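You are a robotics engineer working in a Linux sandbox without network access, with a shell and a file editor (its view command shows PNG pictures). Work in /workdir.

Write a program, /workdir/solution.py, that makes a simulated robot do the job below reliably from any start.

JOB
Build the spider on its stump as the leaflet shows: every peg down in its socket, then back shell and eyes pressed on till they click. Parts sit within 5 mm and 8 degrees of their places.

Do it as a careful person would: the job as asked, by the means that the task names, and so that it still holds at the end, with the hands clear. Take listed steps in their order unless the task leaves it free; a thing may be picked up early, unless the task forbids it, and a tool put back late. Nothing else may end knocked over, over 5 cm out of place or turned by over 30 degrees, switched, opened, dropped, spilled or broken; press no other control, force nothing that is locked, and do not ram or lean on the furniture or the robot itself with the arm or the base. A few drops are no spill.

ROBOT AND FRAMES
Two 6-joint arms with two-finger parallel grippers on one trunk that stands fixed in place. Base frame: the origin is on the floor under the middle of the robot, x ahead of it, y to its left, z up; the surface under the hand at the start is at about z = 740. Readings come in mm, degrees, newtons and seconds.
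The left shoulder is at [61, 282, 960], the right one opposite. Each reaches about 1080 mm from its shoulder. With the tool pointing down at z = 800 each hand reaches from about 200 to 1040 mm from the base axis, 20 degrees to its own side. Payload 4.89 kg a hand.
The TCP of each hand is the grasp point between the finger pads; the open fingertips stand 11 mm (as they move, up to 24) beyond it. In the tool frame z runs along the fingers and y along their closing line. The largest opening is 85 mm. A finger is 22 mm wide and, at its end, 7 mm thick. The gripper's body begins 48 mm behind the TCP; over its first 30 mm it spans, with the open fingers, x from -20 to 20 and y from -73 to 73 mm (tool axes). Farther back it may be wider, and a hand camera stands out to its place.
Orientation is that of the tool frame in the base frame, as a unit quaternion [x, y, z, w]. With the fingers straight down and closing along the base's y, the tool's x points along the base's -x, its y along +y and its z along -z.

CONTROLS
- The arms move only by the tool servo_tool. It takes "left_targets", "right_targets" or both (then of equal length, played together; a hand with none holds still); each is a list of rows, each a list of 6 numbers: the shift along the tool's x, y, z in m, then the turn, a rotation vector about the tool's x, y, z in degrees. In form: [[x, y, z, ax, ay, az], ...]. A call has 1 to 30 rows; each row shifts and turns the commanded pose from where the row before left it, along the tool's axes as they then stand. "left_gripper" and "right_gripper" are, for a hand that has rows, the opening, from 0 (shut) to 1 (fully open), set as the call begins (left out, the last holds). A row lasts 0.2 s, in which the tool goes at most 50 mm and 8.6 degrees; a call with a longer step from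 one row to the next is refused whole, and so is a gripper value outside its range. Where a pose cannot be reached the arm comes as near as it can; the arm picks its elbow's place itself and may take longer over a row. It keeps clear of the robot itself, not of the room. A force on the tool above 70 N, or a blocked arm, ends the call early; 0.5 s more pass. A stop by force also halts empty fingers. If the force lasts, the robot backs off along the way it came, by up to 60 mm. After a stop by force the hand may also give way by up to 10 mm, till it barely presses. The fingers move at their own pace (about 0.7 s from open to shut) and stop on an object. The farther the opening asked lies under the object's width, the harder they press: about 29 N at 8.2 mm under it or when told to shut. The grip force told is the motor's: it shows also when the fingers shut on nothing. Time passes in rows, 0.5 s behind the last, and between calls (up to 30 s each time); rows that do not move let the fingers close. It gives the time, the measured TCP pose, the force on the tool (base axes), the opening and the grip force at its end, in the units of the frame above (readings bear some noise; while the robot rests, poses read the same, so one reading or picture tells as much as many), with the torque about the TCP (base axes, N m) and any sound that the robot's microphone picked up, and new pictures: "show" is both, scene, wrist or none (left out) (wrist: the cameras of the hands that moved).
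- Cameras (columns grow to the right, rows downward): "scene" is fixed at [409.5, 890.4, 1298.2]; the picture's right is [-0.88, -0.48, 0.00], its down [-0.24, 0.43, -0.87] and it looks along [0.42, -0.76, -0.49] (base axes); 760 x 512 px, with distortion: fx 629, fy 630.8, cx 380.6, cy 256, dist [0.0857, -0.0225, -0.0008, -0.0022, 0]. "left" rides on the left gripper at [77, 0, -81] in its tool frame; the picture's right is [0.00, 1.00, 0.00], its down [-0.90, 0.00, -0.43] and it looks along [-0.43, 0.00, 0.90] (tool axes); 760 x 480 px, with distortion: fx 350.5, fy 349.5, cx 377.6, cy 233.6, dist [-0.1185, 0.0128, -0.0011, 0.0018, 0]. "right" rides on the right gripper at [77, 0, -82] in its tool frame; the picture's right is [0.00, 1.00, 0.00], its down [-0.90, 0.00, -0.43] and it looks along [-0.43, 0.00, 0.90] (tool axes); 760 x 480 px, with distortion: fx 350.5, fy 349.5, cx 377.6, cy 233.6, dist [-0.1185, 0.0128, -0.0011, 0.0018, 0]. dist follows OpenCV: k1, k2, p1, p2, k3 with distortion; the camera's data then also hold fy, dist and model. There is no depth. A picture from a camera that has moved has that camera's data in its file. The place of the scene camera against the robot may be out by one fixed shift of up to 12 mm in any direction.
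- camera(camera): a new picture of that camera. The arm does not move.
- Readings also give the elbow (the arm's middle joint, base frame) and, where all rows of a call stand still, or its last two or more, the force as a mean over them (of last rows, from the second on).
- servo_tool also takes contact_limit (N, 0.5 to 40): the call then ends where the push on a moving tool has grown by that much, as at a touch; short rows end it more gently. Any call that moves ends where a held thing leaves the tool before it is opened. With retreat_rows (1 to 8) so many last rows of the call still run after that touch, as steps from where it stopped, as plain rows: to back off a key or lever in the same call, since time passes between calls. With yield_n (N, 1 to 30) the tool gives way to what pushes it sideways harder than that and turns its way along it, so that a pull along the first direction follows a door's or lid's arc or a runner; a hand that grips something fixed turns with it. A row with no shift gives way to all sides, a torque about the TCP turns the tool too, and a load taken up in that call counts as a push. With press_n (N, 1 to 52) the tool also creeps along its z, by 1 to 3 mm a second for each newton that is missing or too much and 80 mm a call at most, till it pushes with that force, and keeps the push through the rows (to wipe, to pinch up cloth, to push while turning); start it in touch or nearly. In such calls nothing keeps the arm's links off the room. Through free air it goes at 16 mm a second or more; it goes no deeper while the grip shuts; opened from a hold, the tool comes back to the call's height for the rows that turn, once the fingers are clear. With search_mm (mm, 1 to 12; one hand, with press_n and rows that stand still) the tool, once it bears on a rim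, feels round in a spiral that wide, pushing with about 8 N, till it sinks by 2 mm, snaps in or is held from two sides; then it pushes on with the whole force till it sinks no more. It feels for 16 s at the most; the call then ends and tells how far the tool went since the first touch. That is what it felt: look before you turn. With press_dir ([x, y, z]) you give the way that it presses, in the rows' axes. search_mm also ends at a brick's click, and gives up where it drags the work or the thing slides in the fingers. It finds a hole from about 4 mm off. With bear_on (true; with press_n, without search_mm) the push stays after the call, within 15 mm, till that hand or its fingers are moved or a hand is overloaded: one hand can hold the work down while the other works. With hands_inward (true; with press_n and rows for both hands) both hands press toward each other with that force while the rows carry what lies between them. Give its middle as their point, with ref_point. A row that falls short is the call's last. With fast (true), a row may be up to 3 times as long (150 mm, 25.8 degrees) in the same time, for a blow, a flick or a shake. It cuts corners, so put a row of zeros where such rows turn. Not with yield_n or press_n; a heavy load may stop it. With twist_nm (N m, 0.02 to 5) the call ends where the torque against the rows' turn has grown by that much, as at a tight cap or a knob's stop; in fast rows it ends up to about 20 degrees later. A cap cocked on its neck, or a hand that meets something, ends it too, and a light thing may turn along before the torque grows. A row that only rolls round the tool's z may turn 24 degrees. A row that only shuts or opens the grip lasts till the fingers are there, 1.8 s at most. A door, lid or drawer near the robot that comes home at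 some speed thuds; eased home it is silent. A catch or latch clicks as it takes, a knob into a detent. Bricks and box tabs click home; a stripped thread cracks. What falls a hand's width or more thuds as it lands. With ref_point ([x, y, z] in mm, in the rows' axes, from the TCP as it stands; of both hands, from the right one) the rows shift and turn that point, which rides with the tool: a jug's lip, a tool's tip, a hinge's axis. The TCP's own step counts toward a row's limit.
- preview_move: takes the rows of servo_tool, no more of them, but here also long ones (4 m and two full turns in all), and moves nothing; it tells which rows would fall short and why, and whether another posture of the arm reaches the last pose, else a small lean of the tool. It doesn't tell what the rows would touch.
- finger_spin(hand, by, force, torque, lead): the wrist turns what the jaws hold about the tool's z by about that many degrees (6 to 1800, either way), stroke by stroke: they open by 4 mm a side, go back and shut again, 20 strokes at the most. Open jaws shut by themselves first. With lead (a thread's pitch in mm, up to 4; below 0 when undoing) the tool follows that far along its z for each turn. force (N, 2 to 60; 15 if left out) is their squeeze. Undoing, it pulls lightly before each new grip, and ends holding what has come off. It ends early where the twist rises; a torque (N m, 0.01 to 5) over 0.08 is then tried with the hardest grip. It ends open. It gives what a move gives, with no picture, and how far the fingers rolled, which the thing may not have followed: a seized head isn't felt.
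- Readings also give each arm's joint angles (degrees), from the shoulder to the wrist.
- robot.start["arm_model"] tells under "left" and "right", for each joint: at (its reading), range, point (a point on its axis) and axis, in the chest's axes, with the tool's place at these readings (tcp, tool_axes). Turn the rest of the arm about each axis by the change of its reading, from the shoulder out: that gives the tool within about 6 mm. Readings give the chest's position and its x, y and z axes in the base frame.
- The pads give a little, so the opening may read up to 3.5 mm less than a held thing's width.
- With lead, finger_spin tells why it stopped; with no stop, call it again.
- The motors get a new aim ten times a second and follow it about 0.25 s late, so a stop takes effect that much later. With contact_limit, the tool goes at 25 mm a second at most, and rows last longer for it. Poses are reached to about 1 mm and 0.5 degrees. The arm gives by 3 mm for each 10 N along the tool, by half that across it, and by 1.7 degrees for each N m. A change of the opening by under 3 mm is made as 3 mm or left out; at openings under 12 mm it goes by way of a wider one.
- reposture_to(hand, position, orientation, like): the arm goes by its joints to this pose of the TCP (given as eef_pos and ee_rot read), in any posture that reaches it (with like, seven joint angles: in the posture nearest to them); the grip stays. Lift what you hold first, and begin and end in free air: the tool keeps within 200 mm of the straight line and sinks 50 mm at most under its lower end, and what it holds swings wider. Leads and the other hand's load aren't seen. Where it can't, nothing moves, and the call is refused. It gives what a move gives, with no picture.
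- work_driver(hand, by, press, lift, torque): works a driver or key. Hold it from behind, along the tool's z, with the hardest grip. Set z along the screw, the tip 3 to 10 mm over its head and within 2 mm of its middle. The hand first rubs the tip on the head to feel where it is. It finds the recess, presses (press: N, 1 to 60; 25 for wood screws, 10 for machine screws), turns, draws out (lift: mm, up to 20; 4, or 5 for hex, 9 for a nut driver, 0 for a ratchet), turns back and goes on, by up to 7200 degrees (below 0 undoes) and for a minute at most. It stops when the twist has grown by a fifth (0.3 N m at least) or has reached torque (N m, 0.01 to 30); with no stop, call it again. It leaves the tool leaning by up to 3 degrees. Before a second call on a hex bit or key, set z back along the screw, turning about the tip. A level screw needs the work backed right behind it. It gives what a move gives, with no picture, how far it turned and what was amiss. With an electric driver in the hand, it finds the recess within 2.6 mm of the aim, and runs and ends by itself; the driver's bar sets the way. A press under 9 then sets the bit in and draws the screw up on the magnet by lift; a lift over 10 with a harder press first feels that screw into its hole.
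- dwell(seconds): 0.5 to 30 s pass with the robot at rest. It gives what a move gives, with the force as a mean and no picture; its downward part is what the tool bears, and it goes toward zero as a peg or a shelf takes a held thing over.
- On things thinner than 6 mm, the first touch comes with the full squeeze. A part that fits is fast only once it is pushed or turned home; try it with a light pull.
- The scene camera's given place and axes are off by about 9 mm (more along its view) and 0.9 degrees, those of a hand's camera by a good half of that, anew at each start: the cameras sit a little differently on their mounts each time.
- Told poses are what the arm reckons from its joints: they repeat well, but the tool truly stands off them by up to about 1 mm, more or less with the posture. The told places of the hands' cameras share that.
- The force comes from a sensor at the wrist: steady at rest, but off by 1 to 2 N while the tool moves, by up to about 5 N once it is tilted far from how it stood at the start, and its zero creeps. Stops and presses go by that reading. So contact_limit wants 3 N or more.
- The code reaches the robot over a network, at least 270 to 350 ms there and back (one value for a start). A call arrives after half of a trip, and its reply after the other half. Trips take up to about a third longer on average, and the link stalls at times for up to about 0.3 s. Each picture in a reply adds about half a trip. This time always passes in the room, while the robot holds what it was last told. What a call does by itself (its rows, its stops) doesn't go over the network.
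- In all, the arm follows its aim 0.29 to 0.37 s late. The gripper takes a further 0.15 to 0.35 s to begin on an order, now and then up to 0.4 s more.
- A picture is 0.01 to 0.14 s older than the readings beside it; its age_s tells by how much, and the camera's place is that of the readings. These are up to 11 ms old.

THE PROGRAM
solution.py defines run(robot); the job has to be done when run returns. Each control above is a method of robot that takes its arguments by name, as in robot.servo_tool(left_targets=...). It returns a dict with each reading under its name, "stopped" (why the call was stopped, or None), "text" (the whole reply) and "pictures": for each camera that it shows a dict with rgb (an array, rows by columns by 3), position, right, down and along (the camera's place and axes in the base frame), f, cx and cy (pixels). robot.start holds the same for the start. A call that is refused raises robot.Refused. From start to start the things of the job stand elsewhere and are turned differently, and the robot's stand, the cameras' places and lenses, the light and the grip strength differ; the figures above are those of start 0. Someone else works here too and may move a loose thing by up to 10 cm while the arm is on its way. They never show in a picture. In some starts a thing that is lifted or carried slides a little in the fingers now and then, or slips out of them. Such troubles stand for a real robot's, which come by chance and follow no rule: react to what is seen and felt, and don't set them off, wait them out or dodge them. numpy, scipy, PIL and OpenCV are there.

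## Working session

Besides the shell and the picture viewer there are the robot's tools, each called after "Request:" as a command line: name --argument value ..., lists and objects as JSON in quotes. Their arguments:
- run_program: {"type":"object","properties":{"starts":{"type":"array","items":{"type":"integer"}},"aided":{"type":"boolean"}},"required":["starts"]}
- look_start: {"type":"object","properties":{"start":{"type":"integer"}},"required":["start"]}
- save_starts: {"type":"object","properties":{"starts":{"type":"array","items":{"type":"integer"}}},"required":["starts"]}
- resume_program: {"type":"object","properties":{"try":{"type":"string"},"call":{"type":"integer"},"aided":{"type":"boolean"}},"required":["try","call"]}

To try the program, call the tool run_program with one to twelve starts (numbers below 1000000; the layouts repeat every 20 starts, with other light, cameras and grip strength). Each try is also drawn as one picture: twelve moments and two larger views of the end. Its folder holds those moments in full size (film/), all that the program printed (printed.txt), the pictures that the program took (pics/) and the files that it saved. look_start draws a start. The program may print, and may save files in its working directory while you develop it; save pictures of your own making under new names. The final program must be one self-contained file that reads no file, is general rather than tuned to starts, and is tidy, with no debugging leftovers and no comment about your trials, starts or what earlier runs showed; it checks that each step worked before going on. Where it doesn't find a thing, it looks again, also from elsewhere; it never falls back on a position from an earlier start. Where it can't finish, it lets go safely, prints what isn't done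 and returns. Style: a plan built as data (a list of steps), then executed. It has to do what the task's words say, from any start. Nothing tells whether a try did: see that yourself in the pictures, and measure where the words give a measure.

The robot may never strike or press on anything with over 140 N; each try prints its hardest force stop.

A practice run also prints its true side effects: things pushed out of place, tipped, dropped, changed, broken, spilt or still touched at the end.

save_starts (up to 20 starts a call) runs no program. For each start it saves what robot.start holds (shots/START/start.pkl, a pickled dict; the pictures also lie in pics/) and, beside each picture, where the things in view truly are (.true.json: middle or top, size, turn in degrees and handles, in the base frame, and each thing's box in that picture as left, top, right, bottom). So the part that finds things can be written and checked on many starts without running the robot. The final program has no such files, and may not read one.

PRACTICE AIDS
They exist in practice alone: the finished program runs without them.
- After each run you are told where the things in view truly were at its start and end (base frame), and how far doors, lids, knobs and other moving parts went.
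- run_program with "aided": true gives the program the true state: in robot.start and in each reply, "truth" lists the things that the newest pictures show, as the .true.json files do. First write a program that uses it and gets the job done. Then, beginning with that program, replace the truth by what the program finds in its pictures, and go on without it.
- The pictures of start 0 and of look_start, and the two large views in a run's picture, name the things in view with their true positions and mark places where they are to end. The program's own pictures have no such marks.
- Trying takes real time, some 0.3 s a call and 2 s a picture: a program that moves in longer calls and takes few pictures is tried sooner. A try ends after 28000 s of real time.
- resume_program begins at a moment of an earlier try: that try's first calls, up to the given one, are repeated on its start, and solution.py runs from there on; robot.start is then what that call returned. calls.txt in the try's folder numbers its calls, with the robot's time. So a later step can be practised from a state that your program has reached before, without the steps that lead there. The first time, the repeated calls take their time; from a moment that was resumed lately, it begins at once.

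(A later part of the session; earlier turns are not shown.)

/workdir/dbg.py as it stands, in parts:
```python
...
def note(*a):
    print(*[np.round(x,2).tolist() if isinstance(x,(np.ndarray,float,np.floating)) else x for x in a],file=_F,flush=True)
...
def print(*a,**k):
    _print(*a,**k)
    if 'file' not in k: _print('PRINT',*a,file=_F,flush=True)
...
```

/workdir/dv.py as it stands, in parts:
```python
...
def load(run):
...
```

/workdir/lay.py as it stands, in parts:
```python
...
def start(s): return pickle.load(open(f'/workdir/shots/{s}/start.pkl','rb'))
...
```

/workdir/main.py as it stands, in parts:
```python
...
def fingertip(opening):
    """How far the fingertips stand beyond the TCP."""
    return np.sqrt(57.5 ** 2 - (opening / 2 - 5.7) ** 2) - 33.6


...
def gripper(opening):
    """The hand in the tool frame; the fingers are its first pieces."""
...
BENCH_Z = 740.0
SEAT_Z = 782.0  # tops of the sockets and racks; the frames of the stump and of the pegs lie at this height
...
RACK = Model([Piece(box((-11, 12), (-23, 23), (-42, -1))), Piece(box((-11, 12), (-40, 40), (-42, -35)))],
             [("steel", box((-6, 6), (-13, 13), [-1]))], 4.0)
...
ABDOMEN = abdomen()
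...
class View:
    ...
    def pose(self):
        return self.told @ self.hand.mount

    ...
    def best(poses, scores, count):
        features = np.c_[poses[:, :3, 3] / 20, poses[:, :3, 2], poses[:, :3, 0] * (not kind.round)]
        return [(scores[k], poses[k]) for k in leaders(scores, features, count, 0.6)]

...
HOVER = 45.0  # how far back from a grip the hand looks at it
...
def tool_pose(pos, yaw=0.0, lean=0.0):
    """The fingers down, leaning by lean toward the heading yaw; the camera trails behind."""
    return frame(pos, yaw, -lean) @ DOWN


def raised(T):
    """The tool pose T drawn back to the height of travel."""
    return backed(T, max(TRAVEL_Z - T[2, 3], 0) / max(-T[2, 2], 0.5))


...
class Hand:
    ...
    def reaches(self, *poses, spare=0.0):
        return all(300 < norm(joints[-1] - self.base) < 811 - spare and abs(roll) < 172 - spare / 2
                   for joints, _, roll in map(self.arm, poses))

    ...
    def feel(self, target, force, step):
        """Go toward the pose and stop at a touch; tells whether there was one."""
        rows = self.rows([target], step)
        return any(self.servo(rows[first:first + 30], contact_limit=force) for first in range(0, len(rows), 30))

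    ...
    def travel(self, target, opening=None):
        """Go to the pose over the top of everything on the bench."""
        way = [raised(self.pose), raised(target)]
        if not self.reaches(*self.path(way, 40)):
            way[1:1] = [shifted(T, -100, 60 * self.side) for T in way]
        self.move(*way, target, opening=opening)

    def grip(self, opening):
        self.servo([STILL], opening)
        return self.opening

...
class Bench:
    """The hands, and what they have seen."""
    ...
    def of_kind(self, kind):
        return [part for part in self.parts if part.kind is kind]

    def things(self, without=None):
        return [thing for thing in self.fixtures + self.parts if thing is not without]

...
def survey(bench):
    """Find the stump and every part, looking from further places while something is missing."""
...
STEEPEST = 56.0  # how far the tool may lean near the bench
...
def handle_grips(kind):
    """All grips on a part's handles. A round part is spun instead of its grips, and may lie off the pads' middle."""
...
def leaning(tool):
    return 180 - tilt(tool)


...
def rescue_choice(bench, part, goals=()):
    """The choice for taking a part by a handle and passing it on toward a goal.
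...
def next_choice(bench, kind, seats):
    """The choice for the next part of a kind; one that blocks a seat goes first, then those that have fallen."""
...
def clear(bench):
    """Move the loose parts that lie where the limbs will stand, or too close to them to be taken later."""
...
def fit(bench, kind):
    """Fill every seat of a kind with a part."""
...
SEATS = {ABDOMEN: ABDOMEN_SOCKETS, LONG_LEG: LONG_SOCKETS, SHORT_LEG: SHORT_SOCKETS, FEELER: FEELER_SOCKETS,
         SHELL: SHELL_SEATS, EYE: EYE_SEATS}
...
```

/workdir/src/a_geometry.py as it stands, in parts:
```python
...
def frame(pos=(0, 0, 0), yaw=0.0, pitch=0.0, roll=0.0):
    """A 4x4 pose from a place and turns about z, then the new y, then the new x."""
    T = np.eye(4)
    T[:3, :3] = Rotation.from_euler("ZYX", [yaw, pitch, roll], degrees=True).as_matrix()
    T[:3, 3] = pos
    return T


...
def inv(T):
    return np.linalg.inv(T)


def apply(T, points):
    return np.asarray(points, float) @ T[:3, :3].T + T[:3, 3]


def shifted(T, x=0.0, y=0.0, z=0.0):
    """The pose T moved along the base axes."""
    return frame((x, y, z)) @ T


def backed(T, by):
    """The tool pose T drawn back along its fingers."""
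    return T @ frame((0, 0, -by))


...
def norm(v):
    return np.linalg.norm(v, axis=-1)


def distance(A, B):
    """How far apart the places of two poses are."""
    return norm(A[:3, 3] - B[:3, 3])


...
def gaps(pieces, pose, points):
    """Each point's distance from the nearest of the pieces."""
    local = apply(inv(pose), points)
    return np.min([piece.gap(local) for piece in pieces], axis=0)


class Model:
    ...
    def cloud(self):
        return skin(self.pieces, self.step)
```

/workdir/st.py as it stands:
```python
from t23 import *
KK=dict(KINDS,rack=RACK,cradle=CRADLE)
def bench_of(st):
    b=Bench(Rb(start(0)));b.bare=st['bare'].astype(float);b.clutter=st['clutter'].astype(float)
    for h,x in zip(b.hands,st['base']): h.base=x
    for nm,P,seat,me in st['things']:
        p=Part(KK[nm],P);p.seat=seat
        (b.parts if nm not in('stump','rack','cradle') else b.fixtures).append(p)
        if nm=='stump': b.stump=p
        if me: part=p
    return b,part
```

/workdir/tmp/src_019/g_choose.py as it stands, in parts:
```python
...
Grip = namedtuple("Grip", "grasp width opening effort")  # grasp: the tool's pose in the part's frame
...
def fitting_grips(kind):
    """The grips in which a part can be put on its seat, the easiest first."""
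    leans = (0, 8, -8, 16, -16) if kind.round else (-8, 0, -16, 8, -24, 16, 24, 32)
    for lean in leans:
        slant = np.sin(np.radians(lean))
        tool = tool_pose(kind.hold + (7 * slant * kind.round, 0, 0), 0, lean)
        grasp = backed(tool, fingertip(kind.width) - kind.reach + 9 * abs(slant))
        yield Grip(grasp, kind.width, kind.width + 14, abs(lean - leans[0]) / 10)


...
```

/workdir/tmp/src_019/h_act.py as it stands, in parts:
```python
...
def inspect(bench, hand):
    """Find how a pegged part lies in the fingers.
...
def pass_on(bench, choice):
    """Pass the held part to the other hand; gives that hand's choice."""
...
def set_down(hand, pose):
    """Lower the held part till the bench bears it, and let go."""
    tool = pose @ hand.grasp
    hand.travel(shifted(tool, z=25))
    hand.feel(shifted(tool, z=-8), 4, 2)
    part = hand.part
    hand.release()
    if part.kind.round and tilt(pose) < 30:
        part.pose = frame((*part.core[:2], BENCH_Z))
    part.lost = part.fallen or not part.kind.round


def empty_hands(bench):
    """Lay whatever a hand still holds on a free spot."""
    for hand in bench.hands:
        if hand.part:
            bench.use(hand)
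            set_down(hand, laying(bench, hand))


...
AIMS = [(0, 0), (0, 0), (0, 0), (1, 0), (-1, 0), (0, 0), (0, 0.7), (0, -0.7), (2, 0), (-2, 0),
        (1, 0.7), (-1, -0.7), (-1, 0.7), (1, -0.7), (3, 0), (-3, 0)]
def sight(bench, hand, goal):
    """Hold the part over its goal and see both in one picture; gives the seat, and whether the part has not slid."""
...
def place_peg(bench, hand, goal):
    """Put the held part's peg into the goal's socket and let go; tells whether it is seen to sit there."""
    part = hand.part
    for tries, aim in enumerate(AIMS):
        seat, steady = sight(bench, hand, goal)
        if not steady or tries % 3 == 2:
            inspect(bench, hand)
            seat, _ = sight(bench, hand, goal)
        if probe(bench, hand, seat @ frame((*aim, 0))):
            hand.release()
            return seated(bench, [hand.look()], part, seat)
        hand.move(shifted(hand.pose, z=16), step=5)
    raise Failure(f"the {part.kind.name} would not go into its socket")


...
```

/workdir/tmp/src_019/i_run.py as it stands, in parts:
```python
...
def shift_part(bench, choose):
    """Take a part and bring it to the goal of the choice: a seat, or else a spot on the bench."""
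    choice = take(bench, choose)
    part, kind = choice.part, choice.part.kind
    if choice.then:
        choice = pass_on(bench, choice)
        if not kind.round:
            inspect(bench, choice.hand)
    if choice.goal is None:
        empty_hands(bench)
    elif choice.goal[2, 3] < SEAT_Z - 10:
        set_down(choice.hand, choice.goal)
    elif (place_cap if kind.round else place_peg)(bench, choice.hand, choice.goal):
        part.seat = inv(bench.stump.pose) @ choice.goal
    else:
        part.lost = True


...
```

```bash
cd /workdir && for r in 011_start10 013_start13; do echo == $r; tail -n 6 runs/$r/dev.txt | cut -c1-170; tail -n 3 runs/$r/calls.txt | cut -c1-150; done; cat > t53.py <<'E'
from st import *
from dv import load
import sys
for a in sys.argv[1:]:
    run,kind=a.split(':');log=load(run);seen=[]
    for k,e in enumerate(log):
        if 'state' in e:
            b,p=bench_of(e['state'])
            if p.kind.name.startswith(kind) and all(norm(p.core-q)>5 for q in seen):
                seen.append(p.core);t=time.time()
                seats=[s for s in SEATS[p.kind]][:1]
                c=next_choice(b,p.kind,seats) if p.kind is ABDOMEN else rescue_choice(b,p,[b.stump.pose@s for s in SEATS[p.kind]])
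                ypr=Rotation.from_matrix(p.pose[:3,:3]).as_euler('ZYX',degrees=True).round()
                print(run,k,(p.core-b.stump.pose[:3,3]).round(),ypr,'cost %.1f'%c.cost,c.hand and (c.hand.name,c.grip.width,round(leaning(c.grip.grasp)),'lay' if c.goal is None else 'pass' if c.then else 'direct'),round(time.time()-t))
E
python3 t53.py 020_start3:ab 020_start9:ab 020_start12:ab 020_start14:ab 020_start6:sh 020_start14:sh
```

```text
== 011_start10
      probe<place [895.2, 26.2, 816.6] [0.0, 0.7, -0.4] 47.3
      probe<place [895.1, 26.1, 816.6] [0.0, 0.8, -0.5] 47.3
      probe<place [895.0, 26.6, 814.8] [0.4, 0.9, 0.0] 47.3
      probe<place [895.0, 26.6, 814.5] [1.3, 0.6, 2.2] 47.3
[30] call 73 sight<place left 218.9 [870.7, 26.2, 843.6] w 47.3
   fit sight<place abdomen [30] d [0.73, 0.65, -0.38, 0.29, -1.15, -0.72] s 0.46 at [831.3, 26.8, 822.9]
71 215.1 s servo_tool
72 217.8 s servo_tool
73 218.9 s servo_tool
== 013_start13
   fit locate<take abdomen [24] d [-0.83, -0.88, -0.12, -0.73, 0.52, 10.64] s 0.32 at [788.3, 400.1, 782.8]
[25] call 49 grip_part<take left 163.1 [826.2, 405.5, 804.9] w 47.7
   fit grip_part<take abdomen [25] d [0.39, 0.02, 0.04, 0.02, -0.2, -0.04] s 0.7 at [788.4, 405.6, 783.2]
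[26] call 52 sight<place left 171.3 [862.1, -24.7, 845.4] w 46.7
   fit see_held<see_held abdomen [26] d [0.86, -0.85, -0.52, -0.0, -1.14, 0.47] s 0.33 at [825.3, -25.5, 823.0]
   HELD abdomen 26 [0.0, 0.0, 0.0, -0.0, -0.0, 0.0] 0.39
50 165.4 s servo_tool
51 170.2 s servo_tool
52 171.3 s servo_tool
020_start3 32 [ 66. -10. -12.] [ 2. 51.  8.] cost inf None 1
020_start9 30 [145.  -7. -21.] [ 110.  -14. -168.] cost 24.8 ('left', 45.5, 138, 'lay') 0
020_start9 45 [-267. -255.  -21.] [165.   7. -17.] cost 20.4 ('left', 45.5, 15, 'lay') 1
020_start9 55 [-246. -123.  -21.] [-167.    7.   22.] cost 20.6 ('left', 45.5, 15, 'lay') 1
020_start12 30 [111. 123. -21.] [ 75.  -1. -58.] cost 22.5 ('left', 45.5, 45, 'lay') 0
020_start12 41 [-232.  -12.  -21.] [ 13.  -1. -57.] cost 20.3 ('left', 45.5, 60, 'lay') 1
020_start12 52 [-225.   -8.  -20.] [ 17.  15. -62.] cost 12.0 ('right', 19.0, 90, 'pass') 2
020_start14 48 [ 90.  -3. -17.] [14. 29. 15.] cost 23.0 ('left', 45.5, 48, 'lay') 1
020_start14 58 [-280.  -25.  -22.] [10.  7. 22.] cost 20.6 ('left', 45.5, 15, 'lay') 1
020_start14 82 [-277.  -38.  -22.] [21.  1. 44.] cost 20.4 ('left', 45.5, 45, 'lay') 1
020_start6 65 [-77. 164. -36.] [129.   6. -96.] cost inf None 3
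020_start14 110 [  25. -118.  -35.] [119.   1. -87.] cost inf None 1
```

```bash
cd /workdir && cat > t54.py <<'E'
from st import *
from dv import load
from collections import Counter
for run,k in (('020_start14',110),('020_start6',65),('020_start3',32)):
    b,p=bench_of(load(run)[k]['state']);cloud=b.cloud(p);C=Counter();best=[]
    print(run,p.kind.name,p.pose[:3,3].round(),'lowest',apply(p.pose,p.kind.cloud)[:,2].min().round(1),[(t.kind is RACK and 'rack' or getattr(t.kind,'name','x'),t.pose[:2,3].round().tolist()) for t in b.things(p) if distance(t.pose,p.pose)<110])
    for g in handle_grips(p.kind):
        tool=p.pose@g.grasp
        if leaning(tool)>STEEPEST: continue
        pieces=gripper(g.opening).pieces
        hs=[apply(tool,q.points)[:,2].min()-BENCH_Z for q in pieces]
        if min(6*min(hs),min(hs[6:]))<1: C['floor']+=1;continue
        way=[tool,backed(tool,HOVER/2),backed(tool,HOVER),shifted(tool,z=20)]
        hands=[h for h in b.hands if h.reaches(*way,shifted(tool,z=HOVER),raised(tool),spare=3)]
        if not hands: C['reach']+=1;continue
        near=cloud[norm(cloud-tool[:3,3])<170]
        G=[(gaps([q],T,near).min(initial=50),i,j) for j,T in enumerate(way) for i,q in enumerate(pieces)]
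        gap,i,j=min(G);best.append((round(gap,1),i,j,g.width,round(leaning(tool)),tool[:3,3].round().tolist()))
        C['gap' if gap<1 else 'arm']+=1
    print(C,sorted(best)[-4:])
E
python3 t54.py
```

```text
020_start14 short leg [891.  -8. 746.] lowest 740.4 []
Counter({'floor': 582, 'gap': 6, 'reach': 4}) [(np.float64(-1.1), 0, 0, 10.8, 3, [851.0, 43.0, 766.0]), (np.float64(-1.1), 1, 0, 10.8, 3, [851.0, 43.0, 766.0]), (np.float64(-0.8), 2, 0, 8.0, 3, [859.0, 62.0, 765.0]), (np.float64(-0.8), 3, 0, 8.0, 3, [859.0, 62.0, 765.0])]
020_start6 short leg [790. 233. 754.] lowest 740.1 [('rack', [779.0, 302.0]), ('rack', [778.0, 257.0]), ('feeler', [778.0, 257.0])]
Counter({'floor': 560, 'gap': 24, 'reach': 8}) [(np.float64(-2.4), 0, 0, 19.0, 15, [797.0, 225.0, 770.0]), (np.float64(-2.4), 1, 0, 19.0, 15, [797.0, 225.0, 770.0]), (np.float64(0.2), 4, 0, 19.0, 15, [798.0, 224.0, 774.0]), (np.float64(0.2), 5, 0, 19.0, 15, [798.0, 224.0, 774.0])]
020_start3 abdomen [855. -33. 793.] lowest 740.8 [('x', [826.0, -24.0])]
Counter({'reach': 72, 'gap': 26, 'floor': 12}) [(np.float64(-2.2), 0, 0, 45.5, 28, [892.0, -37.0, 777.0]), (np.float64(-2.2), 1, 0, 45.5, 28, [892.0, -37.0, 777.0]), (np.float64(0.3), 0, 0, 45.5, 28, [892.0, -40.0, 783.0]), (np.float64(0.3), 1, 0, 45.5, 28, [892.0, -40.0, 783.0])]
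```

```bash
cd /workdir && python3 - <<'E'
def sub(p,a,b):
    s=open(p).read();assert s.count(a)==1,(p,a);open(p,'w').write(s.replace(a,b))
sub('src/g_choose.py','''    """The grips in which a part can be put on its seat, the easiest first."""
    leans = (0, 8, -8, 16, -16) if kind.round else (-8, 0, -16, 8, -24, 16, 24, 32)
    for lean in leans:
        slant = np.sin(np.radians(lean))
        tool = tool_pose(kind.hold + (7 * slant * kind.round, 0, 0), 0, lean)
        grasp = backed(tool, fingertip(kind.width) - kind.reach + 9 * abs(slant))
        yield Grip(grasp, kind.width, kind.width + 14, abs(lean - leans[0]) / 10)
''','''    """The grips in which a part can be put on its seat, the easiest first; the abdomen may lie rolled over a bit."""
    leans = (0, 8, -8, 16, -16) if kind.round else (-8, 0, -16, 8, -24, 16, 24, 32)
    for roll, lean in itertools.product((0, 12, -12, 24, -24) if kind is ABDOMEN else (0,), leans):
        slant = np.sin(np.radians(lean))
        tool = frame(kind.hold, roll=roll) @ tool_pose((7 * slant * kind.round, 0, 0), 0, lean)
        grasp = backed(tool, fingertip(kind.width) - kind.reach + 9 * abs(slant) + abs(roll) / 6)
        yield Grip(grasp, kind.width, kind.width + 14, abs(lean - leans[0]) / 10 + 2 * abs(roll) ** 0.5)
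''')
sub('src/i_run.py','''        choice = pass_on(bench, choice)
        if not kind.round:
            inspect(bench, choice.hand)
    if choice.goal is None:
        empty_hands(bench)
    elif choice.goal[2, 3] < SEAT_Z - 10:
''','''        choice = pass_on(bench, choice)
    if choice.goal is None:
        empty_hands(bench)
    elif choice.goal[2, 3] < SEAT_Z - 10:
''')
sub('src/h_act.py','''        seat, steady = sight(bench, hand, goal)
        if not steady or tries % 3 == 2:
            inspect(bench, hand)
''','''        seat, steady = sight(bench, hand, goal)
        if not steady or tries % 3 == 2:
            inspect(bench, hand)
''')
sub('src/h_act.py','''    part = hand.part
    for tries, aim in enumerate(AIMS):
''','''    part = hand.part
    if part.fallen:
        inspect(bench, hand)
    for tries, aim in enumerate(AIMS):
''')
sub('src/h_act.py','''    hand.travel(shifted(tool, z=25))
    hand.feel(shifted(tool, z=-8), 4, 2)
    part = hand.part
''','''    hand.travel(shifted(tool, z=60))
    if not hand.feel(shifted(tool, z=14), 4, 4):
        hand.feel(shifted(tool, z=-8), 4, 2)
    part = hand.part
''')
E
sed -n '/^def set_down/,/^def empty/p' src/h_act.py; grep -n "HOVER), raised" src/g_choose.py
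```

```text
def set_down(hand, pose):
    """Lower the held part till the bench bears it, and let go."""
    tool = pose @ hand.grasp
    hand.travel(shifted(tool, z=60))
    if not hand.feel(shifted(tool, z=14), 4, 4):
        hand.feel(shifted(tool, z=-8), 4, 2)
    part = hand.part
    hand.release()
    if part.kind.round and tilt(pose) < 30:
        part.pose = frame((*part.core[:2], BENCH_Z))
    part.lost = part.fallen or not part.kind.round


def empty_hands(bench):
54:    if floor < 1 or not hand.reaches(*way, shifted(tool, z=HOVER), raised(tool), spare=3):
```

```bash
cd /workdir && python3 - <<'E'
def sub(p,a,b):
    s=open(p).read();assert s.count(a)==1,(p,a);open(p,'w').write(s.replace(a,b))
sub('src/h_act.py','''    hand.travel(shifted(tool, z=60))
    if not hand.feel(shifted(tool, z=14), 4, 4):
        hand.feel(shifted(tool, z=-8), 4, 2)
''','''    hand.travel(shifted(tool, z=35))
    hand.feel(shifted(tool, z=-8), 4, 2)
''')
E
cat > exp7.py <<'E'
_sight=sight;_DROP=[0];_RNG=[None]
def sight(bench,hand,goal):
    k=hand.part.kind
    if _DROP[0]:
        _DROP[0]=0;r=_RNG[0]
        if r.uniform()<0.35:
            hand.travel(goal@frame((r.uniform(-15,10),0,40))@hand.grasp)
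        else:
            y=goal[1,3]+hand.side*r.uniform(0,130)
            hand.travel(frame((r.uniform(660,860),y,r.uniform(860,890)))@hand.grasp)
        note('DROP',k.name,0,apply(hand.pose@inv(hand.grasp),k.hold))
        hand.grip(hand.width+9);hand.grip(0)
    return _sight(bench,hand,goal)
def _run(robot):
    global SPARE_TRIES
    SPARE_TRIES=5
    bench=Bench(robot);survey(bench);clear(bench);_RNG[0]=np.random.default_rng(int(abs(robot.start['left_eef_pos'][0])*10)+2)
    for n in range(3):
        _DROP[0]=1;bench.of_kind(ABDOMEN)[0].seat=None
        try: fit(bench,ABDOMEN);print('FITTED')
        except Failure as e: print('GIVEN UP',e);return
E
python3 build.py dbg.py exp7.py && python3 t53.py 020_start3:ab 020_start9:ab 020_start12:ab 020_start14:ab && python3 t23.py 0 4 9 | cut -c1-200
```

```text
020_start3 32 [ 66. -10. -12.] [ 2. 51.  8.] cost inf None 1
020_start9 30 [145.  -7. -21.] [ 110.  -14. -168.] cost 24.8 ('left', 45.5, 138, 'lay') 1
020_start9 45 [-267. -255.  -21.] [165.   7. -17.] cost 9.6 ('left', 47.4, 14, 'direct') 0
020_start9 55 [-246. -123.  -21.] [-167.    7.   22.] cost 9.3 ('left', 47.4, 12, 'direct') 0
020_start12 30 [111. 123. -21.] [ 75.  -1. -58.] cost 22.5 ('left', 45.5, 45, 'lay') 1
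020_start12 41 [-232.  -12.  -21.] [ 13.  -1. -57.] cost 20.3 ('left', 45.5, 60, 'lay') 1
020_start12 52 [-225.   -8.  -20.] [ 17.  15. -62.] cost 12.0 ('right', 19.0, 90, 'pass') 1
020_start14 48 [ 90.  -3. -17.] [14. 29. 15.] cost 19.0 ('left', 47.4, 39, 'direct') 0
020_start14 58 [-280.  -25.  -22.] [10.  7. 22.] cost 10.7 ('left', 47.4, 14, 'direct') 0
020_start14 82 [-277.  -38.  -22.] [21.  1. 44.] cost 20.4 ('left', 45.5, 45, 'lay') 2
0 126.0 stage eye [887.   5.]:2.4L15@-0/0 (4s) ab:3.0L0 lo:3.3L-8 lo:5.7L16 lo:2.2L-8 lo:2.7R-8 sh:2.7L-8 sh:5.1L8 sh:3.1L-8 sh:3.0R-8 fe:2.4R-8 fe:2.4L-8 ba:2.7R8@0/30 ey:2.9R8@0/60 ey:2.1L0@-0/-75 2
4 126.0 ab:3.0L0 lo:3.3L-8 lo:5.7L16 lo:2.2L-8 lo:2.7R-8 sh:2.7L-8 sh:5.1L8 sh:3.1L-8 sh:3.0R-8 fe:2.4R-8 fe:2.4L-8 ba:0.7L0@0/-0 ey:2.9R8@-0/60 ey:6.6R45@0/0 +2.1L0@0/-75 17
9 126.0 ab:3.0L0 lo:3.3L-8 lo:5.7L16 lo:2.2L-8 lo:2.7R-8 sh:2.7L-8 sh:5.1L8 sh:3.1L-8 sh:3.0R-8 fe:2.4R-8 fe:2.4L-8 ba:2.7R8@-0/30 ey:3.0R8@45/60 ey:2.1L0@0/-75 23
```

Request:
run_program --starts '[1,2,5,7,8,10,11,13]'

```text
start 1: the program ran to its end; ended at 850 s after 281 calls; force stops 0; side effects: none; picture: runs/021_start1/film.png
truly, at the start (base frame, mm): long spider leg middle [832.0, 296.0, 783.0], turned 0.0 degrees; long spider leg middle [832.0, 386.0, 783.0], turned 0.0 degrees; long spider leg middle [832.0, -244.0, 783.0], turned 0.0 degrees; long spider leg middle [832.0, -334.0, 783.0], turned 0.0 degrees; short spider leg middle [823.0, 251.0, 779.0], turned 0.0 degrees; short spider leg middle [823.0, 341.0, 779.0], turned 0.0 degrees; short spider leg middle [823.0, -199.0, 779.0], turned 0.0 degrees; short spider leg middle [823.0, -289.0, 779.0], turned 0.0 degrees; spider feeler middle [803.0, 206.0,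 775.0], turned 0.0 degrees; spider feeler middle [803.0, -154.0, 775.0], turned 0.0 degrees; spider abdomen middle [824.0, 456.0, 794.0], turned 0.0 degrees; back shell middle [635.0, -386.0, 755.0], turned 32.0 degrees; spider eye middle [817.0, -424.0, 748.0], turned -104.0 degrees; spider eye middle [987.0, -342.0, 748.0], turned -24.0 degrees
truly, at the end (base frame, mm): long spider leg middle [832.0, 296.0, 783.0], turned 0.0 degrees; long spider leg middle [832.0, 386.0, 783.0], turned 0.0 degrees; long spider leg middle [832.0, -244.0, 783.0], turned 0.0 degrees; long spider leg middle [832.0, -334.0, 783.0], turned 0.0 degrees; short spider leg middle [823.0, 251.0, 779.0], turned 0.0 degrees; short spider leg middle [823.0, 341.0, 779.0], turned 0.0 degrees; short spider leg middle [823.0, -199.0, 779.0], turned 0.0 degrees; short spider leg middle [823.0, -289.0, 779.0], turned 0.0 degrees; spider feeler middle [803.0, 206.0, 775.0], turned 0.0 degrees; spider feeler middle [803.0, -154.0, 775.0], turned 0.0 degrees; spider abdomen middle [891.0, 25.0, 792.0], turned 0.0 degrees; back shell middle [635.0, -386.0, 755.0], turned 32.0 degrees; spider eye middle [817.0, -424.0, 748.0], turned -104.0 degrees; spider eye middle [987.0, -342.0, 748.0], turned -24.0 degrees; spider leaflet middle [1023.0, 124.0, 873.0], turned -89.0 degrees
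Trying again: the abdomen has slipped out of the fingers.
FITTED
Trying again: the abdomen has slipped out of the fingers.
FITTED
Trying again: the abdomen has slipped out of the fingers.
FITTED

start 2: the program ran to its end; ended at 835 s after 278 calls; force stops 0; side effects: none; picture: runs/021_start2/film.png
truly, at the start (base frame, mm): long spider leg middle [832.0, 196.0, 783.0], turned 0.0 degrees; long spider leg middle [832.0, 286.0, 783.0], turned 0.0 degrees; long spider leg middle [832.0, -344.0, 783.0], turned 0.0 degrees; long spider leg middle [832.0, -434.0, 783.0], turned 0.0 degrees; short spider leg middle [823.0, 151.0, 779.0], turned 0.0 degrees; short spider leg middle [823.0, 241.0, 779.0], turned 0.0 degrees; short spider leg middle [823.0, -299.0, 779.0], turned 0.0 degrees; short spider leg middle [823.0, -389.0, 779.0], turned 0.0 degrees; spider feeler middle [803.0, 106.0, 775.0], turned 0.0 degrees; spider feeler middle [803.0, -254.0, 775.0], turned 0.0 degrees; spider abdomen middle [824.0, 356.0, 794.0], turned 0.0 degrees; back shell middle [1039.0, -476.0, 755.0], turned 176.0 degrees; spider eye middle [840.0, -474.0, 748.0], turned 84.0 degrees; spider eye middle [898.0, -208.0, 748.0], turned -85.0 degrees
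truly, at the end (base frame, mm): long spider leg middle [832.0, 196.0, 783.0], turned 0.0 degrees; long spider leg middle [832.0, 286.0, 783.0], turned 0.0 degrees; long spider leg middle [832.0, -344.0, 783.0], turned 0.0 degrees; long spider leg middle [832.0, -434.0, 783.0], turned 0.0 degrees; short spider leg middle [823.0, 151.0, 779.0], turned 0.0 degrees; short spider leg middle [823.0, 241.0, 779.0], turned 0.0 degrees; short spider leg middle [823.0, -299.0, 779.0], turned 0.0 degrees; short spider leg middle [823.0, -389.0, 779.0], turned 0.0 degrees; spider feeler middle [803.0, 106.0, 775.0], turned 0.0 degrees; spider feeler middle [803.0, -254.0, 775.0], turned 0.0 degrees; spider abdomen middle [891.0, -74.0, 792.0], turned 0.0 degrees; back shell middle [1039.0, -476.0, 755.0], turned 176.0 degrees; spider eye middle [840.0, -474.0, 748.0], turned 84.0 degrees; spider eye middle [589.0, -1.0, 748.0], turned -85.0 degrees; spider leaflet middle [1112.0, -95.0, 873.0], turned -100.0 degrees
Trying again: the abdomen has slipped out of the fingers.
FITTED
Trying again: the abdomen has slipped out of the fingers.
FITTED
Trying again: the abdomen has slipped out of the fingers.
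FITTED

start 5: the program ran to its end; ended at 876 s after 266 calls; force stops 0; side effects: none; picture: runs/021_start5/film.png
truly, at the start (base frame, mm): long spider leg middle [832.0, 296.0, 783.0], turned 0.0 degrees; long spider leg middle [832.0, 386.0, 783.0], turned 0.0 degrees; long spider leg middle [832.0, -244.0, 783.0], turned 0.0 degrees; long spider leg middle [832.0, -334.0, 783.0], turned 0.0 degrees; short spider leg middle [823.0, 251.0, 779.0], turned 0.0 degrees; short spider leg middle [823.0, 341.0, 779.0], turned 0.0 degrees; short spider leg middle [823.0, -199.0, 779.0], turned 0.0 degrees; short spider leg middle [823.0, -289.0, 779.0], turned 0.0 degrees; spider feeler middle [803.0, 206.0, 775.0], turned 0.0 degrees; spider feeler middle [803.0, -154.0, 775.0], turned 0.0 degrees; spider abdomen middle [824.0, 456.0, 794.0], turned 0.0 degrees; back shell middle [731.0, -442.0, 755.0], turned 73.0 degrees; spider eye middle [741.0, -327.0, 748.0], turned -69.0 degrees; spider eye middle [946.0, -310.0, 748.0], turned -149.0 degrees
truly, at the end (base frame, mm): long spider leg middle [832.0, 296.0, 783.0], turned 0.0 degrees; long spider leg middle [832.0, 386.0, 783.0], turned 0.0 degrees; long spider leg middle [832.0, -244.0, 783.0], turned 0.0 degrees; long spider leg middle [832.0, -334.0, 783.0], turned 0.0 degrees; short spider leg middle [823.0, 251.0, 779.0], turned 0.0 degrees; short spider leg middle [823.0, 341.0, 779.0], turned 0.0 degrees; short spider leg middle [823.0, -199.0, 779.0], turned 0.0 degrees; short spider leg middle [823.0, -289.0, 779.0], turned 0.0 degrees; spider feeler middle [803.0, 206.0, 775.0], turned 0.0 degrees; spider feeler middle [803.0, -154.0, 775.0], turned 0.0 degrees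; spider abdomen middle [585.0, -6.0, 758.0], turned 20.0 degrees; back shell middle [731.0, -442.0, 755.0], turned 73.0 degrees; spider eye middle [741.0, -327.0, 748.0], turned -69.0 degrees; spider eye middle [946.0, -310.0, 748.0], turned -149.0 degrees
Trying again: the abdomen has slipped out of the fingers.
FITTED
Trying again: the abdomen has slipped out of the fingers.
GIVEN UP the tries are used up

start 7: the program ran to its end; ended at 2006 s after 546 calls; force stops 0; side effects: none; picture: runs/021_start7/film.png
truly, at the start (base frame, mm): long spider leg middle [832.0, 346.0, 783.0], turned 0.0 degrees; long spider leg middle [832.0, 436.0, 783.0], turned 0.0 degrees; long spider leg middle [832.0, -194.0, 783.0], turned 0.0 degrees; long spider leg middle [832.0, -284.0, 783.0], turned 0.0 degrees; short spider leg middle [823.0, 301.0, 779.0], turned 0.0 degrees; short spider leg middle [823.0, 391.0, 779.0], turned 0.0 degrees; short spider leg middle [823.0, -149.0, 779.0], turned 0.0 degrees; short spider leg middle [823.0, -239.0, 779.0], turned 0.0 degrees; spider feeler middle [803.0, 256.0, 775.0], turned 0.0 degrees; spider feeler middle [803.0, -104.0, 775.0], turned 0.0 degrees; spider abdomen middle [824.0, 506.0, 794.0], turned 0.0 degrees; back shell middle [644.0, -152.0, 755.0], turned -36.0 degrees; spider eye middle [770.0, -410.0, 748.0], turned -171.0 degrees; spider eye middle [993.0, -254.0, 748.0], turned -142.0 degrees
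truly, at the end (base frame, mm): long spider leg middle [832.0, 346.0, 783.0], turned 0.0 degrees; long spider leg middle [832.0, 436.0, 783.0], turned 0.0 degrees; long spider leg middle [832.0, -194.0, 783.0], turned 0.0 degrees; long spider leg middle [832.0, -284.0, 783.0], turned 0.0 degrees; short spider leg middle [823.0, 301.0, 779.0], turned 0.0 degrees; short spider leg middle [823.0, 391.0, 779.0], turned 0.0 degrees; short spider leg middle [823.0, -149.0, 779.0], turned 0.0 degrees; short spider leg middle [823.0, -239.0, 779.0], turned 0.0 degrees; spider feeler middle [803.0, 256.0, 775.0], turned 0.0 degrees; spider feeler middle [803.0, -104.0, 775.0], turned 0.0 degrees; spider abdomen middle [604.0, -6.0, 762.0], turned -175.0 degrees; back shell middle [644.0, -152.0, 755.0], turned -36.0 degrees; spider eye middle [770.0, -410.0, 748.0], turned -171.0 degrees; spider eye middle [993.0, -254.0, 748.0], turned -142.0 degrees; shipping label middle [765.0, -758.0, 815.0], turned -90.0 degrees; clip box middle [658.0, -773.0, 754.0], turned -86.0 degrees
Trying again: the abdomen has slipped out of the fingers.
FITTED
Trying again: the abdomen has slipped out of the fingers.
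Trying again: the abdomen is not to be seen.
Trying again: the abdomen is not to be seen.
Trying again: the abdomen is not to be seen.
Trying again: the abdomen is not to be seen.
GIVEN UP the tries are used up

start 8: the program ran to its end; ended at 1027 s after 334 calls; force stops 0; side effects: none; picture: runs/021_start8/film.png
truly, at the start (base frame, mm): long spider leg middle [832.0, 296.0, 783.0], turned 0.0 degrees; long spider leg middle [832.0, 386.0, 783.0], turned 0.0 degrees; long spider leg middle [832.0, -244.0, 783.0], turned 0.0 degrees; long spider leg middle [832.0, -334.0, 783.0], turned 0.0 degrees; short spider leg middle [823.0, 251.0, 779.0], turned 0.0 degrees; short spider leg middle [823.0, 341.0, 779.0], turned 0.0 degrees; short spider leg middle [823.0, -199.0, 779.0], turned 0.0 degrees; short spider leg middle [823.0, -289.0, 779.0], turned 0.0 degrees; spider feeler middle [803.0, 206.0, 775.0], turned 0.0 degrees; spider feeler middle [803.0, -154.0, 775.0], turned 0.0 degrees; spider abdomen middle [824.0, 456.0, 794.0], turned 0.0 degrees; back shell middle [901.0, -505.0, 755.0], turned 135.0 degrees; spider eye middle [945.0, -365.0, 748.0], turned -104.0 degrees; spider eye middle [872.0, -162.0, 748.0], turned 160.0 degrees
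truly, at the end (base frame, mm): long spider leg middle [832.0, 296.0, 783.0], turned 0.0 degrees; long spider leg middle [832.0, 386.0, 783.0], turned 0.0 degrees; long spider leg middle [832.0, -244.0, 783.0], turned 0.0 degrees; long spider leg middle [832.0, -334.0, 783.0], turned 0.0 degrees; short spider leg middle [823.0, 251.0, 779.0], turned 0.0 degrees; short spider leg middle [823.0, 341.0, 779.0], turned 0.0 degrees; short spider leg middle [823.0, -199.0, 779.0], turned 0.0 degrees; short spider leg middle [823.0, -289.0, 779.0], turned 0.0 degrees; spider feeler middle [803.0, 208.0, 775.0], turned 6.0 degrees; spider feeler middle [803.0, -154.0, 775.0], turned 0.0 degrees; spider abdomen middle [590.0, 4.0, 758.0], turned -167.0 degrees; back shell middle [901.0, -505.0, 755.0], turned 135.0 degrees; spider eye middle [945.0, -365.0, 748.0], turned -104.0 degrees; spider eye middle [872.0, -162.0, 748.0], turned 160.0 degrees
Trying again: the abdomen has slipped out of the fingers.
FITTED
Trying again: the abdomen has slipped out of the fingers.
FITTED
Trying again: the abdomen has slipped out of the fingers.
GIVEN UP the tries are used up

start 10: the program ran to its end; ended at 2056 s after 598 calls; force stops 0; side effects: none; picture: runs/021_start10/film.png
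truly, at the start (base frame, mm): long spider leg middle [832.0, 296.0, 783.0], turned 0.0 degrees; long spider leg middle [832.0, 386.0, 783.0], turned 0.0 degrees; long spider leg middle [832.0, -244.0, 783.0], turned 0.0 degrees; long spider leg middle [832.0, -334.0, 783.0], turned 0.0 degrees; short spider leg middle [823.0, 251.0, 779.0], turned 0.0 degrees; short spider leg middle [823.0, 341.0, 779.0], turned 0.0 degrees; short spider leg middle [823.0, -199.0, 779.0], turned 0.0 degrees; short spider leg middle [823.0, -289.0, 779.0], turned 0.0 degrees; spider feeler middle [803.0, 206.0, 775.0], turned 0.0 degrees; spider feeler middle [803.0, -154.0, 775.0], turned 0.0 degrees; spider abdomen middle [824.0, 456.0, 794.0], turned 0.0 degrees; back shell middle [649.0, -58.0, 755.0], turned -97.0 degrees; spider eye middle [716.0, 20.0, 748.0], turned 87.0 degrees; spider eye middle [903.0, -113.0, 748.0], turned 120.0 degrees
truly, at the end (base frame, mm): long spider leg middle [832.0, 296.0, 783.0], turned 0.0 degrees; long spider leg middle [832.0, 386.0, 783.0], turned 0.0 degrees; long spider leg middle [832.0, -244.0, 783.0], turned 0.0 degrees; long spider leg middle [832.0, -334.0, 783.0], turned 0.0 degrees; short spider leg middle [823.0, 251.0, 779.0], turned 0.0 degrees; short spider leg middle [823.0, 341.0, 779.0], turned 0.0 degrees; short spider leg middle [823.0, -199.0, 779.0], turned 0.0 degrees; short spider leg middle [823.0, -289.0, 779.0], turned 0.0 degrees; spider feeler middle [803.0, 206.0, 775.0], turned 0.0 degrees; spider feeler middle [803.0, -154.0, 775.0], turned 0.0 degrees; spider abdomen middle [893.0, -19.0, 761.0], turned -159.0 degrees; back shell middle [649.0, -58.0, 755.0], turned -97.0 degrees; spider eye middle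 [579.0, 10.0, 748.0], turned 87.0 degrees; spider eye middle [903.0, -113.0, 748.0], turned 120.0 degrees; spider leaflet middle [1090.0, 90.0, 873.0], turned -90.0 degrees
Trying again: the abdomen has slipped out of the fingers.
FITTED
Trying again: the abdomen has slipped out of the fingers.
FITTED
Trying again: the abdomen has slipped out of the fingers.
Trying again: the abdomen is not to be seen.
Trying again: the abdomen is not to be seen.
Trying again: the abdomen is not to be seen.
Trying again: the abdomen is not to be seen.
Trying again: no hand can get at the abdomen.
GIVEN UP the tries are used up

start 11: the program ran to its end; ended at 1107 s after 345 calls; force stops 0; side effects: none; picture: runs/021_start11/film.png
truly, at the start (base frame, mm): long spider leg middle [832.0, 346.0, 783.0], turned 0.0 degrees; long spider leg middle [832.0, 436.0, 783.0], turned 0.0 degrees; long spider leg middle [832.0, -194.0, 783.0], turned 0.0 degrees; long spider leg middle [832.0, -284.0, 783.0], turned 0.0 degrees; short spider leg middle [823.0, 301.0, 779.0], turned 0.0 degrees; short spider leg middle [823.0, 391.0, 779.0], turned 0.0 degrees; short spider leg middle [823.0, -149.0, 779.0], turned 0.0 degrees; short spider leg middle [823.0, -239.0, 779.0], turned 0.0 degrees; spider feeler middle [803.0, 256.0, 775.0], turned 0.0 degrees; spider feeler middle [803.0, -104.0, 775.0], turned 0.0 degrees; spider abdomen middle [824.0, 506.0, 794.0], turned 0.0 degrees; back shell middle [717.0, 6.0, 755.0], turned -78.0 degrees; spider eye middle [1015.0, -336.0, 748.0], turned 165.0 degrees; spider eye middle [929.0, -227.0, 748.0], turned 26.0 degrees
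truly, at the end (base frame, mm): long spider leg middle [832.0, 346.0, 783.0], turned 0.0 degrees; long spider leg middle [832.0, 436.0, 783.0], turned 0.0 degrees; long spider leg middle [832.0, -194.0, 783.0], turned 0.0 degrees; long spider leg middle [832.0, -284.0, 783.0], turned 0.0 degrees; short spider leg middle [823.0, 301.0, 779.0], turned 0.0 degrees; short spider leg middle [823.0, 391.0, 779.0], turned 0.0 degrees; short spider leg middle [823.0, -149.0, 779.0], turned 0.0 degrees; short spider leg middle [823.0, -239.0, 779.0], turned 0.0 degrees; spider feeler middle [803.0, 256.0, 775.0], turned 0.0 degrees; spider feeler middle [803.0, -104.0, 775.0], turned 0.0 degrees; spider abdomen middle [571.0, -119.0, 758.0], turned 15.0 degrees; back shell middle [592.0, 1.0, 755.0], turned -108.0 degrees; spider eye middle [1015.0, -336.0, 748.0], turned 165.0 degrees; spider eye middle [929.0, -227.0, 748.0], turned 26.0 degrees; shipping label middle [765.0, -758.0, 815.0], turned -90.0 degrees; clip box middle [658.0, -773.0, 754.0], turned -86.0 degrees
Trying again: the abdomen has slipped out of the fingers.
FITTED
Trying again: the abdomen has slipped out of the fingers.
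FITTED
Trying again: the abdomen has slipped out of the fingers.
GIVEN UP the tries are used up

start 13: the program ran to its end; ended at 775 s after 256 calls; force stops 0; side effects: none; picture: runs/021_start13/film.png
truly, at the start (base frame, mm): long spider leg middle [832.0, 246.0, 783.0], turned 0.0 degrees; long spider leg middle [832.0, 336.0, 783.0], turned 0.0 degrees; long spider leg middle [832.0, -294.0, 783.0], turned 0.0 degrees; long spider leg middle [832.0, -384.0, 783.0], turned 0.0 degrees; short spider leg middle [823.0, 201.0, 779.0], turned 0.0 degrees; short spider leg middle [823.0, 291.0, 779.0], turned 0.0 degrees; short spider leg middle [823.0, -249.0, 779.0], turned 0.0 degrees; short spider leg middle [823.0, -339.0, 779.0], turned 0.0 degrees; spider feeler middle [803.0, 156.0, 775.0], turned 0.0 degrees; spider feeler middle [803.0, -204.0, 775.0], turned 0.0 degrees; spider abdomen middle [824.0, 406.0, 794.0], turned 0.0 degrees; back shell middle [625.0, -418.0, 755.0], turned -135.0 degrees; spider eye middle [894.0, -421.0, 748.0], turned -38.0 degrees; spider eye middle [808.0, -475.0, 748.0], turned -104.0 degrees
truly, at the end (base frame, mm): long spider leg middle [832.0, 246.0, 783.0], turned 0.0 degrees; long spider leg middle [832.0, 336.0, 783.0], turned 0.0 degrees; long spider leg middle [832.0, -294.0, 783.0], turned 0.0 degrees; long spider leg middle [832.0, -384.0, 783.0], turned 0.0 degrees; short spider leg middle [823.0, 201.0, 779.0], turned 0.0 degrees; short spider leg middle [823.0, 291.0, 779.0], turned 0.0 degrees; short spider leg middle [823.0, -249.0, 779.0], turned 0.0 degrees; short spider leg middle [823.0, -339.0, 779.0], turned 0.0 degrees; spider feeler middle [803.0, 156.0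, 775.0], turned 0.0 degrees; spider feeler middle [803.0, -204.0, 775.0], turned 0.0 degrees; spider abdomen middle [891.0, -24.0, 792.0], turned 0.0 degrees; back shell middle [625.0, -418.0, 755.0], turned -135.0 degrees; spider eye middle [894.0, -421.0, 748.0], turned -38.0 degrees; spider eye middle [808.0, -475.0, 748.0], turned -104.0 degrees; spider leaflet middle [1116.0, -8.0, 873.0], turned -74.0 degrees
Trying again: the abdomen has slipped out of the fingers.
FITTED
Trying again: the abdomen has slipped out of the fingers.
FITTED
Trying again: the abdomen has slipped out of the fingers.
FITTED
```

```bash
cd /workdir; cat > rep3.py <<'E'
import sys,re,glob
for d in sys.argv[1:]:
  for f in sorted(glob.glob(f'/workdir/runs/{d}*/dev.txt')):
    print('==',f.split('/')[-2],end=' ');k=0;n=0
    for l in open(f).read().split('\n'):
        m=re.match(r'\[(\d+)\]',l)
        if m: k=m[1]
        o=None
        if l.startswith('DROP'): o='\n  ';n=0
        m=re.match(r"CHOICE .*?\[(\d+)\.\d+, (-?\d+)\.\d+.*tilt (\d+) cost ([\d.inf]+) (.*)",l)
        if m and int(m[3])>10:
            g=re.match(r"\('(.).*?', ([\d.]+), 'lean', (\d+), 'goal', (.)",m[5])
            o=f"({m[1]},{m[2]})t{m[3]}@{k}:"+(f"{g[1]}{g[2]}/{g[3]}"+('lay' if g[4]=='F' else 'pass' if 'pass' in l else 'dir') if g else 'NONE')
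        m=re.match(r'   CLOSE (\w+) want ([\d.]+) got ([\d.]+)',l)
        if m and abs(float(m[2])-float(m[3]))>2: o=f'got{m[3]}'
        if l.startswith('   HELD inspect'): o='I'
        if l.startswith('   HELD sight'): o='s'
        if l.startswith('PRINT') and 'slipped' not in l: o='<'+l[6:].replace('Trying again: the abdomen ','')[:20]+'>'
        if o: print(o,end=' ' if len(o)>1 else '')
    print()
E
python3 rep3.py 021 | cut -c1-420
```

```text
== 021_start1 
   (807,138)t148@33:l45.5/150lay (594,11)t146@43:r10.0/160pass IsIs<FITTED> 
   (884,200)t35@72:l47.4/20dir Is<FITTED> 
   (635,55)t145@89:l10.0/160pass Is<FITTED> 
== 021_start10 
   (919,-53)t147@32:r10.0/140pass Is<FITTED> 
   (953,44)t138@47:l45.5/132lay (571,83)t137@57:r19.0/90pass Is<FITTED> 
   <is not to be seen.> <is not to be seen.> <is not to be seen.> <is not to be seen.> (887,-21)t159@243:NONE <Trying again: no han> <GIVEN UP the tries a> 
== 021_start11 
   (908,133)t145@35:l10.0/160pass Is<FITTED> 
   (957,133)t138@51:r10.0/160pass Is<FITTED> 
   (602,66)t44@73:l45.5/48lay (573,-114)t44@83:l45.5/45lay (574,-109)t44@93:l45.5/45lay (576,-116)t44@103:l45.5/45lay (578,-117)t44@113:l45.5/45lay <GIVEN UP the tries a> 
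== 021_start13 
   (991,-11)t145@31:l10.0/140pass IsIs<FITTED> 
   (599,4)t148@52:r10.0/160pass IsIs<FITTED> 
   (901,-76)t162@71:r10.0/160pass IsIs<FITTED> 
== 021_start2 
   (909,23)t57@35:r45.5/67pass got40.6 Is<FITTED> 
   (914,-132)t95@51:r45.5/90lay (549,-118)t147@61:l10.0/140pass Is<FITTED> 
   (699,-138)t95@79:l19.0/90pass Is<FITTED> 
== 021_start5 
   (945,138)t137@33:l10.0/160pass IsIs<FITTED> 
   (643,77)t44@54:l45.5/45lay (596,-9)t44@64:l45.5/45lay (596,-9)t44@74:l45.5/45lay (595,-9)t44@84:l45.5/45lay (596,-4)t44@94:l45.5/45lay <GIVEN UP the tries a> 
== 021_start7 
   (785,188)t136@33:l19.0/90pass Is<FITTED> 
   <is not to be seen.> <is not to be seen.> <is not to be seen.> <is not to be seen.> (896,121)t63@236:l45.5/75lay got42.4 <GIVEN UP the tries a> 
== 021_start8 
   (940,34)t137@31:l45.5/132lay (551,-21)t136@41:r19.0/90pass Is<FITTED> 
   (930,-9)t40@54:r47.4/33dir got44.4 Is<FITTED> 
   (869,177)t145@72:l45.5/144lay (599,-35)t44@82:l45.5/45lay (582,1)t44@92:l45.5/45lay (590,-2)t44@102:l45.5/45lay (580,-1)t46@112:l45.5/45lay <GIVEN UP the tries a> 
```

```bash
cd /workdir && for s in 7 10; do grep -E "^SPOT|^DROP" runs/021_start$s/dev.txt | awk '/DROP/{n++} n>=(S==7?2:3)' S=$s | cut -c1-110 | head -9; done; cat sv.py
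```

```text
DROP abdomen 0 [891.82, 75.71, 836.54]
SPOT abdomen [891.82, 75.71, 760.0] 300 0.35 ([862.6, 102.1, 761.9], 154)
SPOT abdomen [865.9, 106.72, 761.69] 190 0.34 ([889.3, 116.0, 760.9], 170)
SPOT abdomen [940.0, 150.0, 760.0] 300 0.39 ([893.6, 119.8, 760.2], 167)
SPOT abdomen [889.44, 116.47, 762.14] 190 0.41 ([895.6, 121.8, 759.8], 149)
SPOT abdomen [940.0, -150.0, 760.0] 300 0.27 ([1193.3, -339.9, 767.6], 149)
SPOT abdomen [640.0, 150.0, 760.0] 300 0.29 ([861.3, 107.8, 761.5], 139)
SPOT abdomen [640.0, -150.0, 760.0] 300 0.43 ([864.9, 85.8, 770.5], 71)
SPOT abdomen [861.85, 84.17, 774.98] 190 0.25 ([860.4, 103.6, 763.9], 152)
DROP abdomen 0 [895.71, 25.98, 836.9]
SPOT abdomen [895.71, 25.98, 760.0] 300 0.31 ([848.9, -8.3, 760.3], 161)
SPOT abdomen [852.56, -12.72, 760.16] 190 0.18 ([850.7, -4.0, 759.6], 152)
SPOT abdomen [940.0, 150.0, 760.0] 300 0.49 ([887.1, -21.8, 760.9], 51)
SPOT abdomen [892.57, -21.24, 759.5] 190 0.47 ([887.3, -21.9, 760.7], 51)
SPOT abdomen [940.0, -150.0, 760.0] 300 0.22 ([846.9, -26.6, 767.5], 95)
SPOT abdomen [640.0, 150.0, 760.0] 300 0.4 ([872.6, -19.7, 765.1], 121)
SPOT abdomen [868.6, -17.06, 768.17] 190 0.21 ([848.6, -14.8, 765.6], 128)
SPOT abdomen [640.0, -150.0, 760.0] 300 0.29 ([850.8, -9.7, 760.1], 155)
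from dv import *
import sys
# sv.py run kind k1 k2 ... : draws the best fit of that kind in each picture
log=load(sys.argv[1]);K=KINDS[sys.argv[2]];ims=[]
for k in map(int,sys.argv[3:]):
    e=log[k];v=view(log,k);fs=[f for f in e['fits'] if f[0]==K.name];f=max(fs,key=lambda f:f[3]) if fs else None
    P=f[2] if f else None
    if f and 'examine' in f[4] and e['part'] is None:
        pf=[x for x in e['fits'] if x[0]=='pads'][0]
        if pf[3]>.5: P=pf[2]@inv(pf[1])@P
    side=f and 'examine' in f[4] and e['part'] is None
    ims.append(draw(v,[(K,P)] if f else [],apply(P,K.cloud.mean(0) if side else K.hold*.4) if f else None,(225,225),2,label=f"{k} {e['who'][:22]} {f[3] if f else 0:.2f}"))
sheet(ims,4)
```

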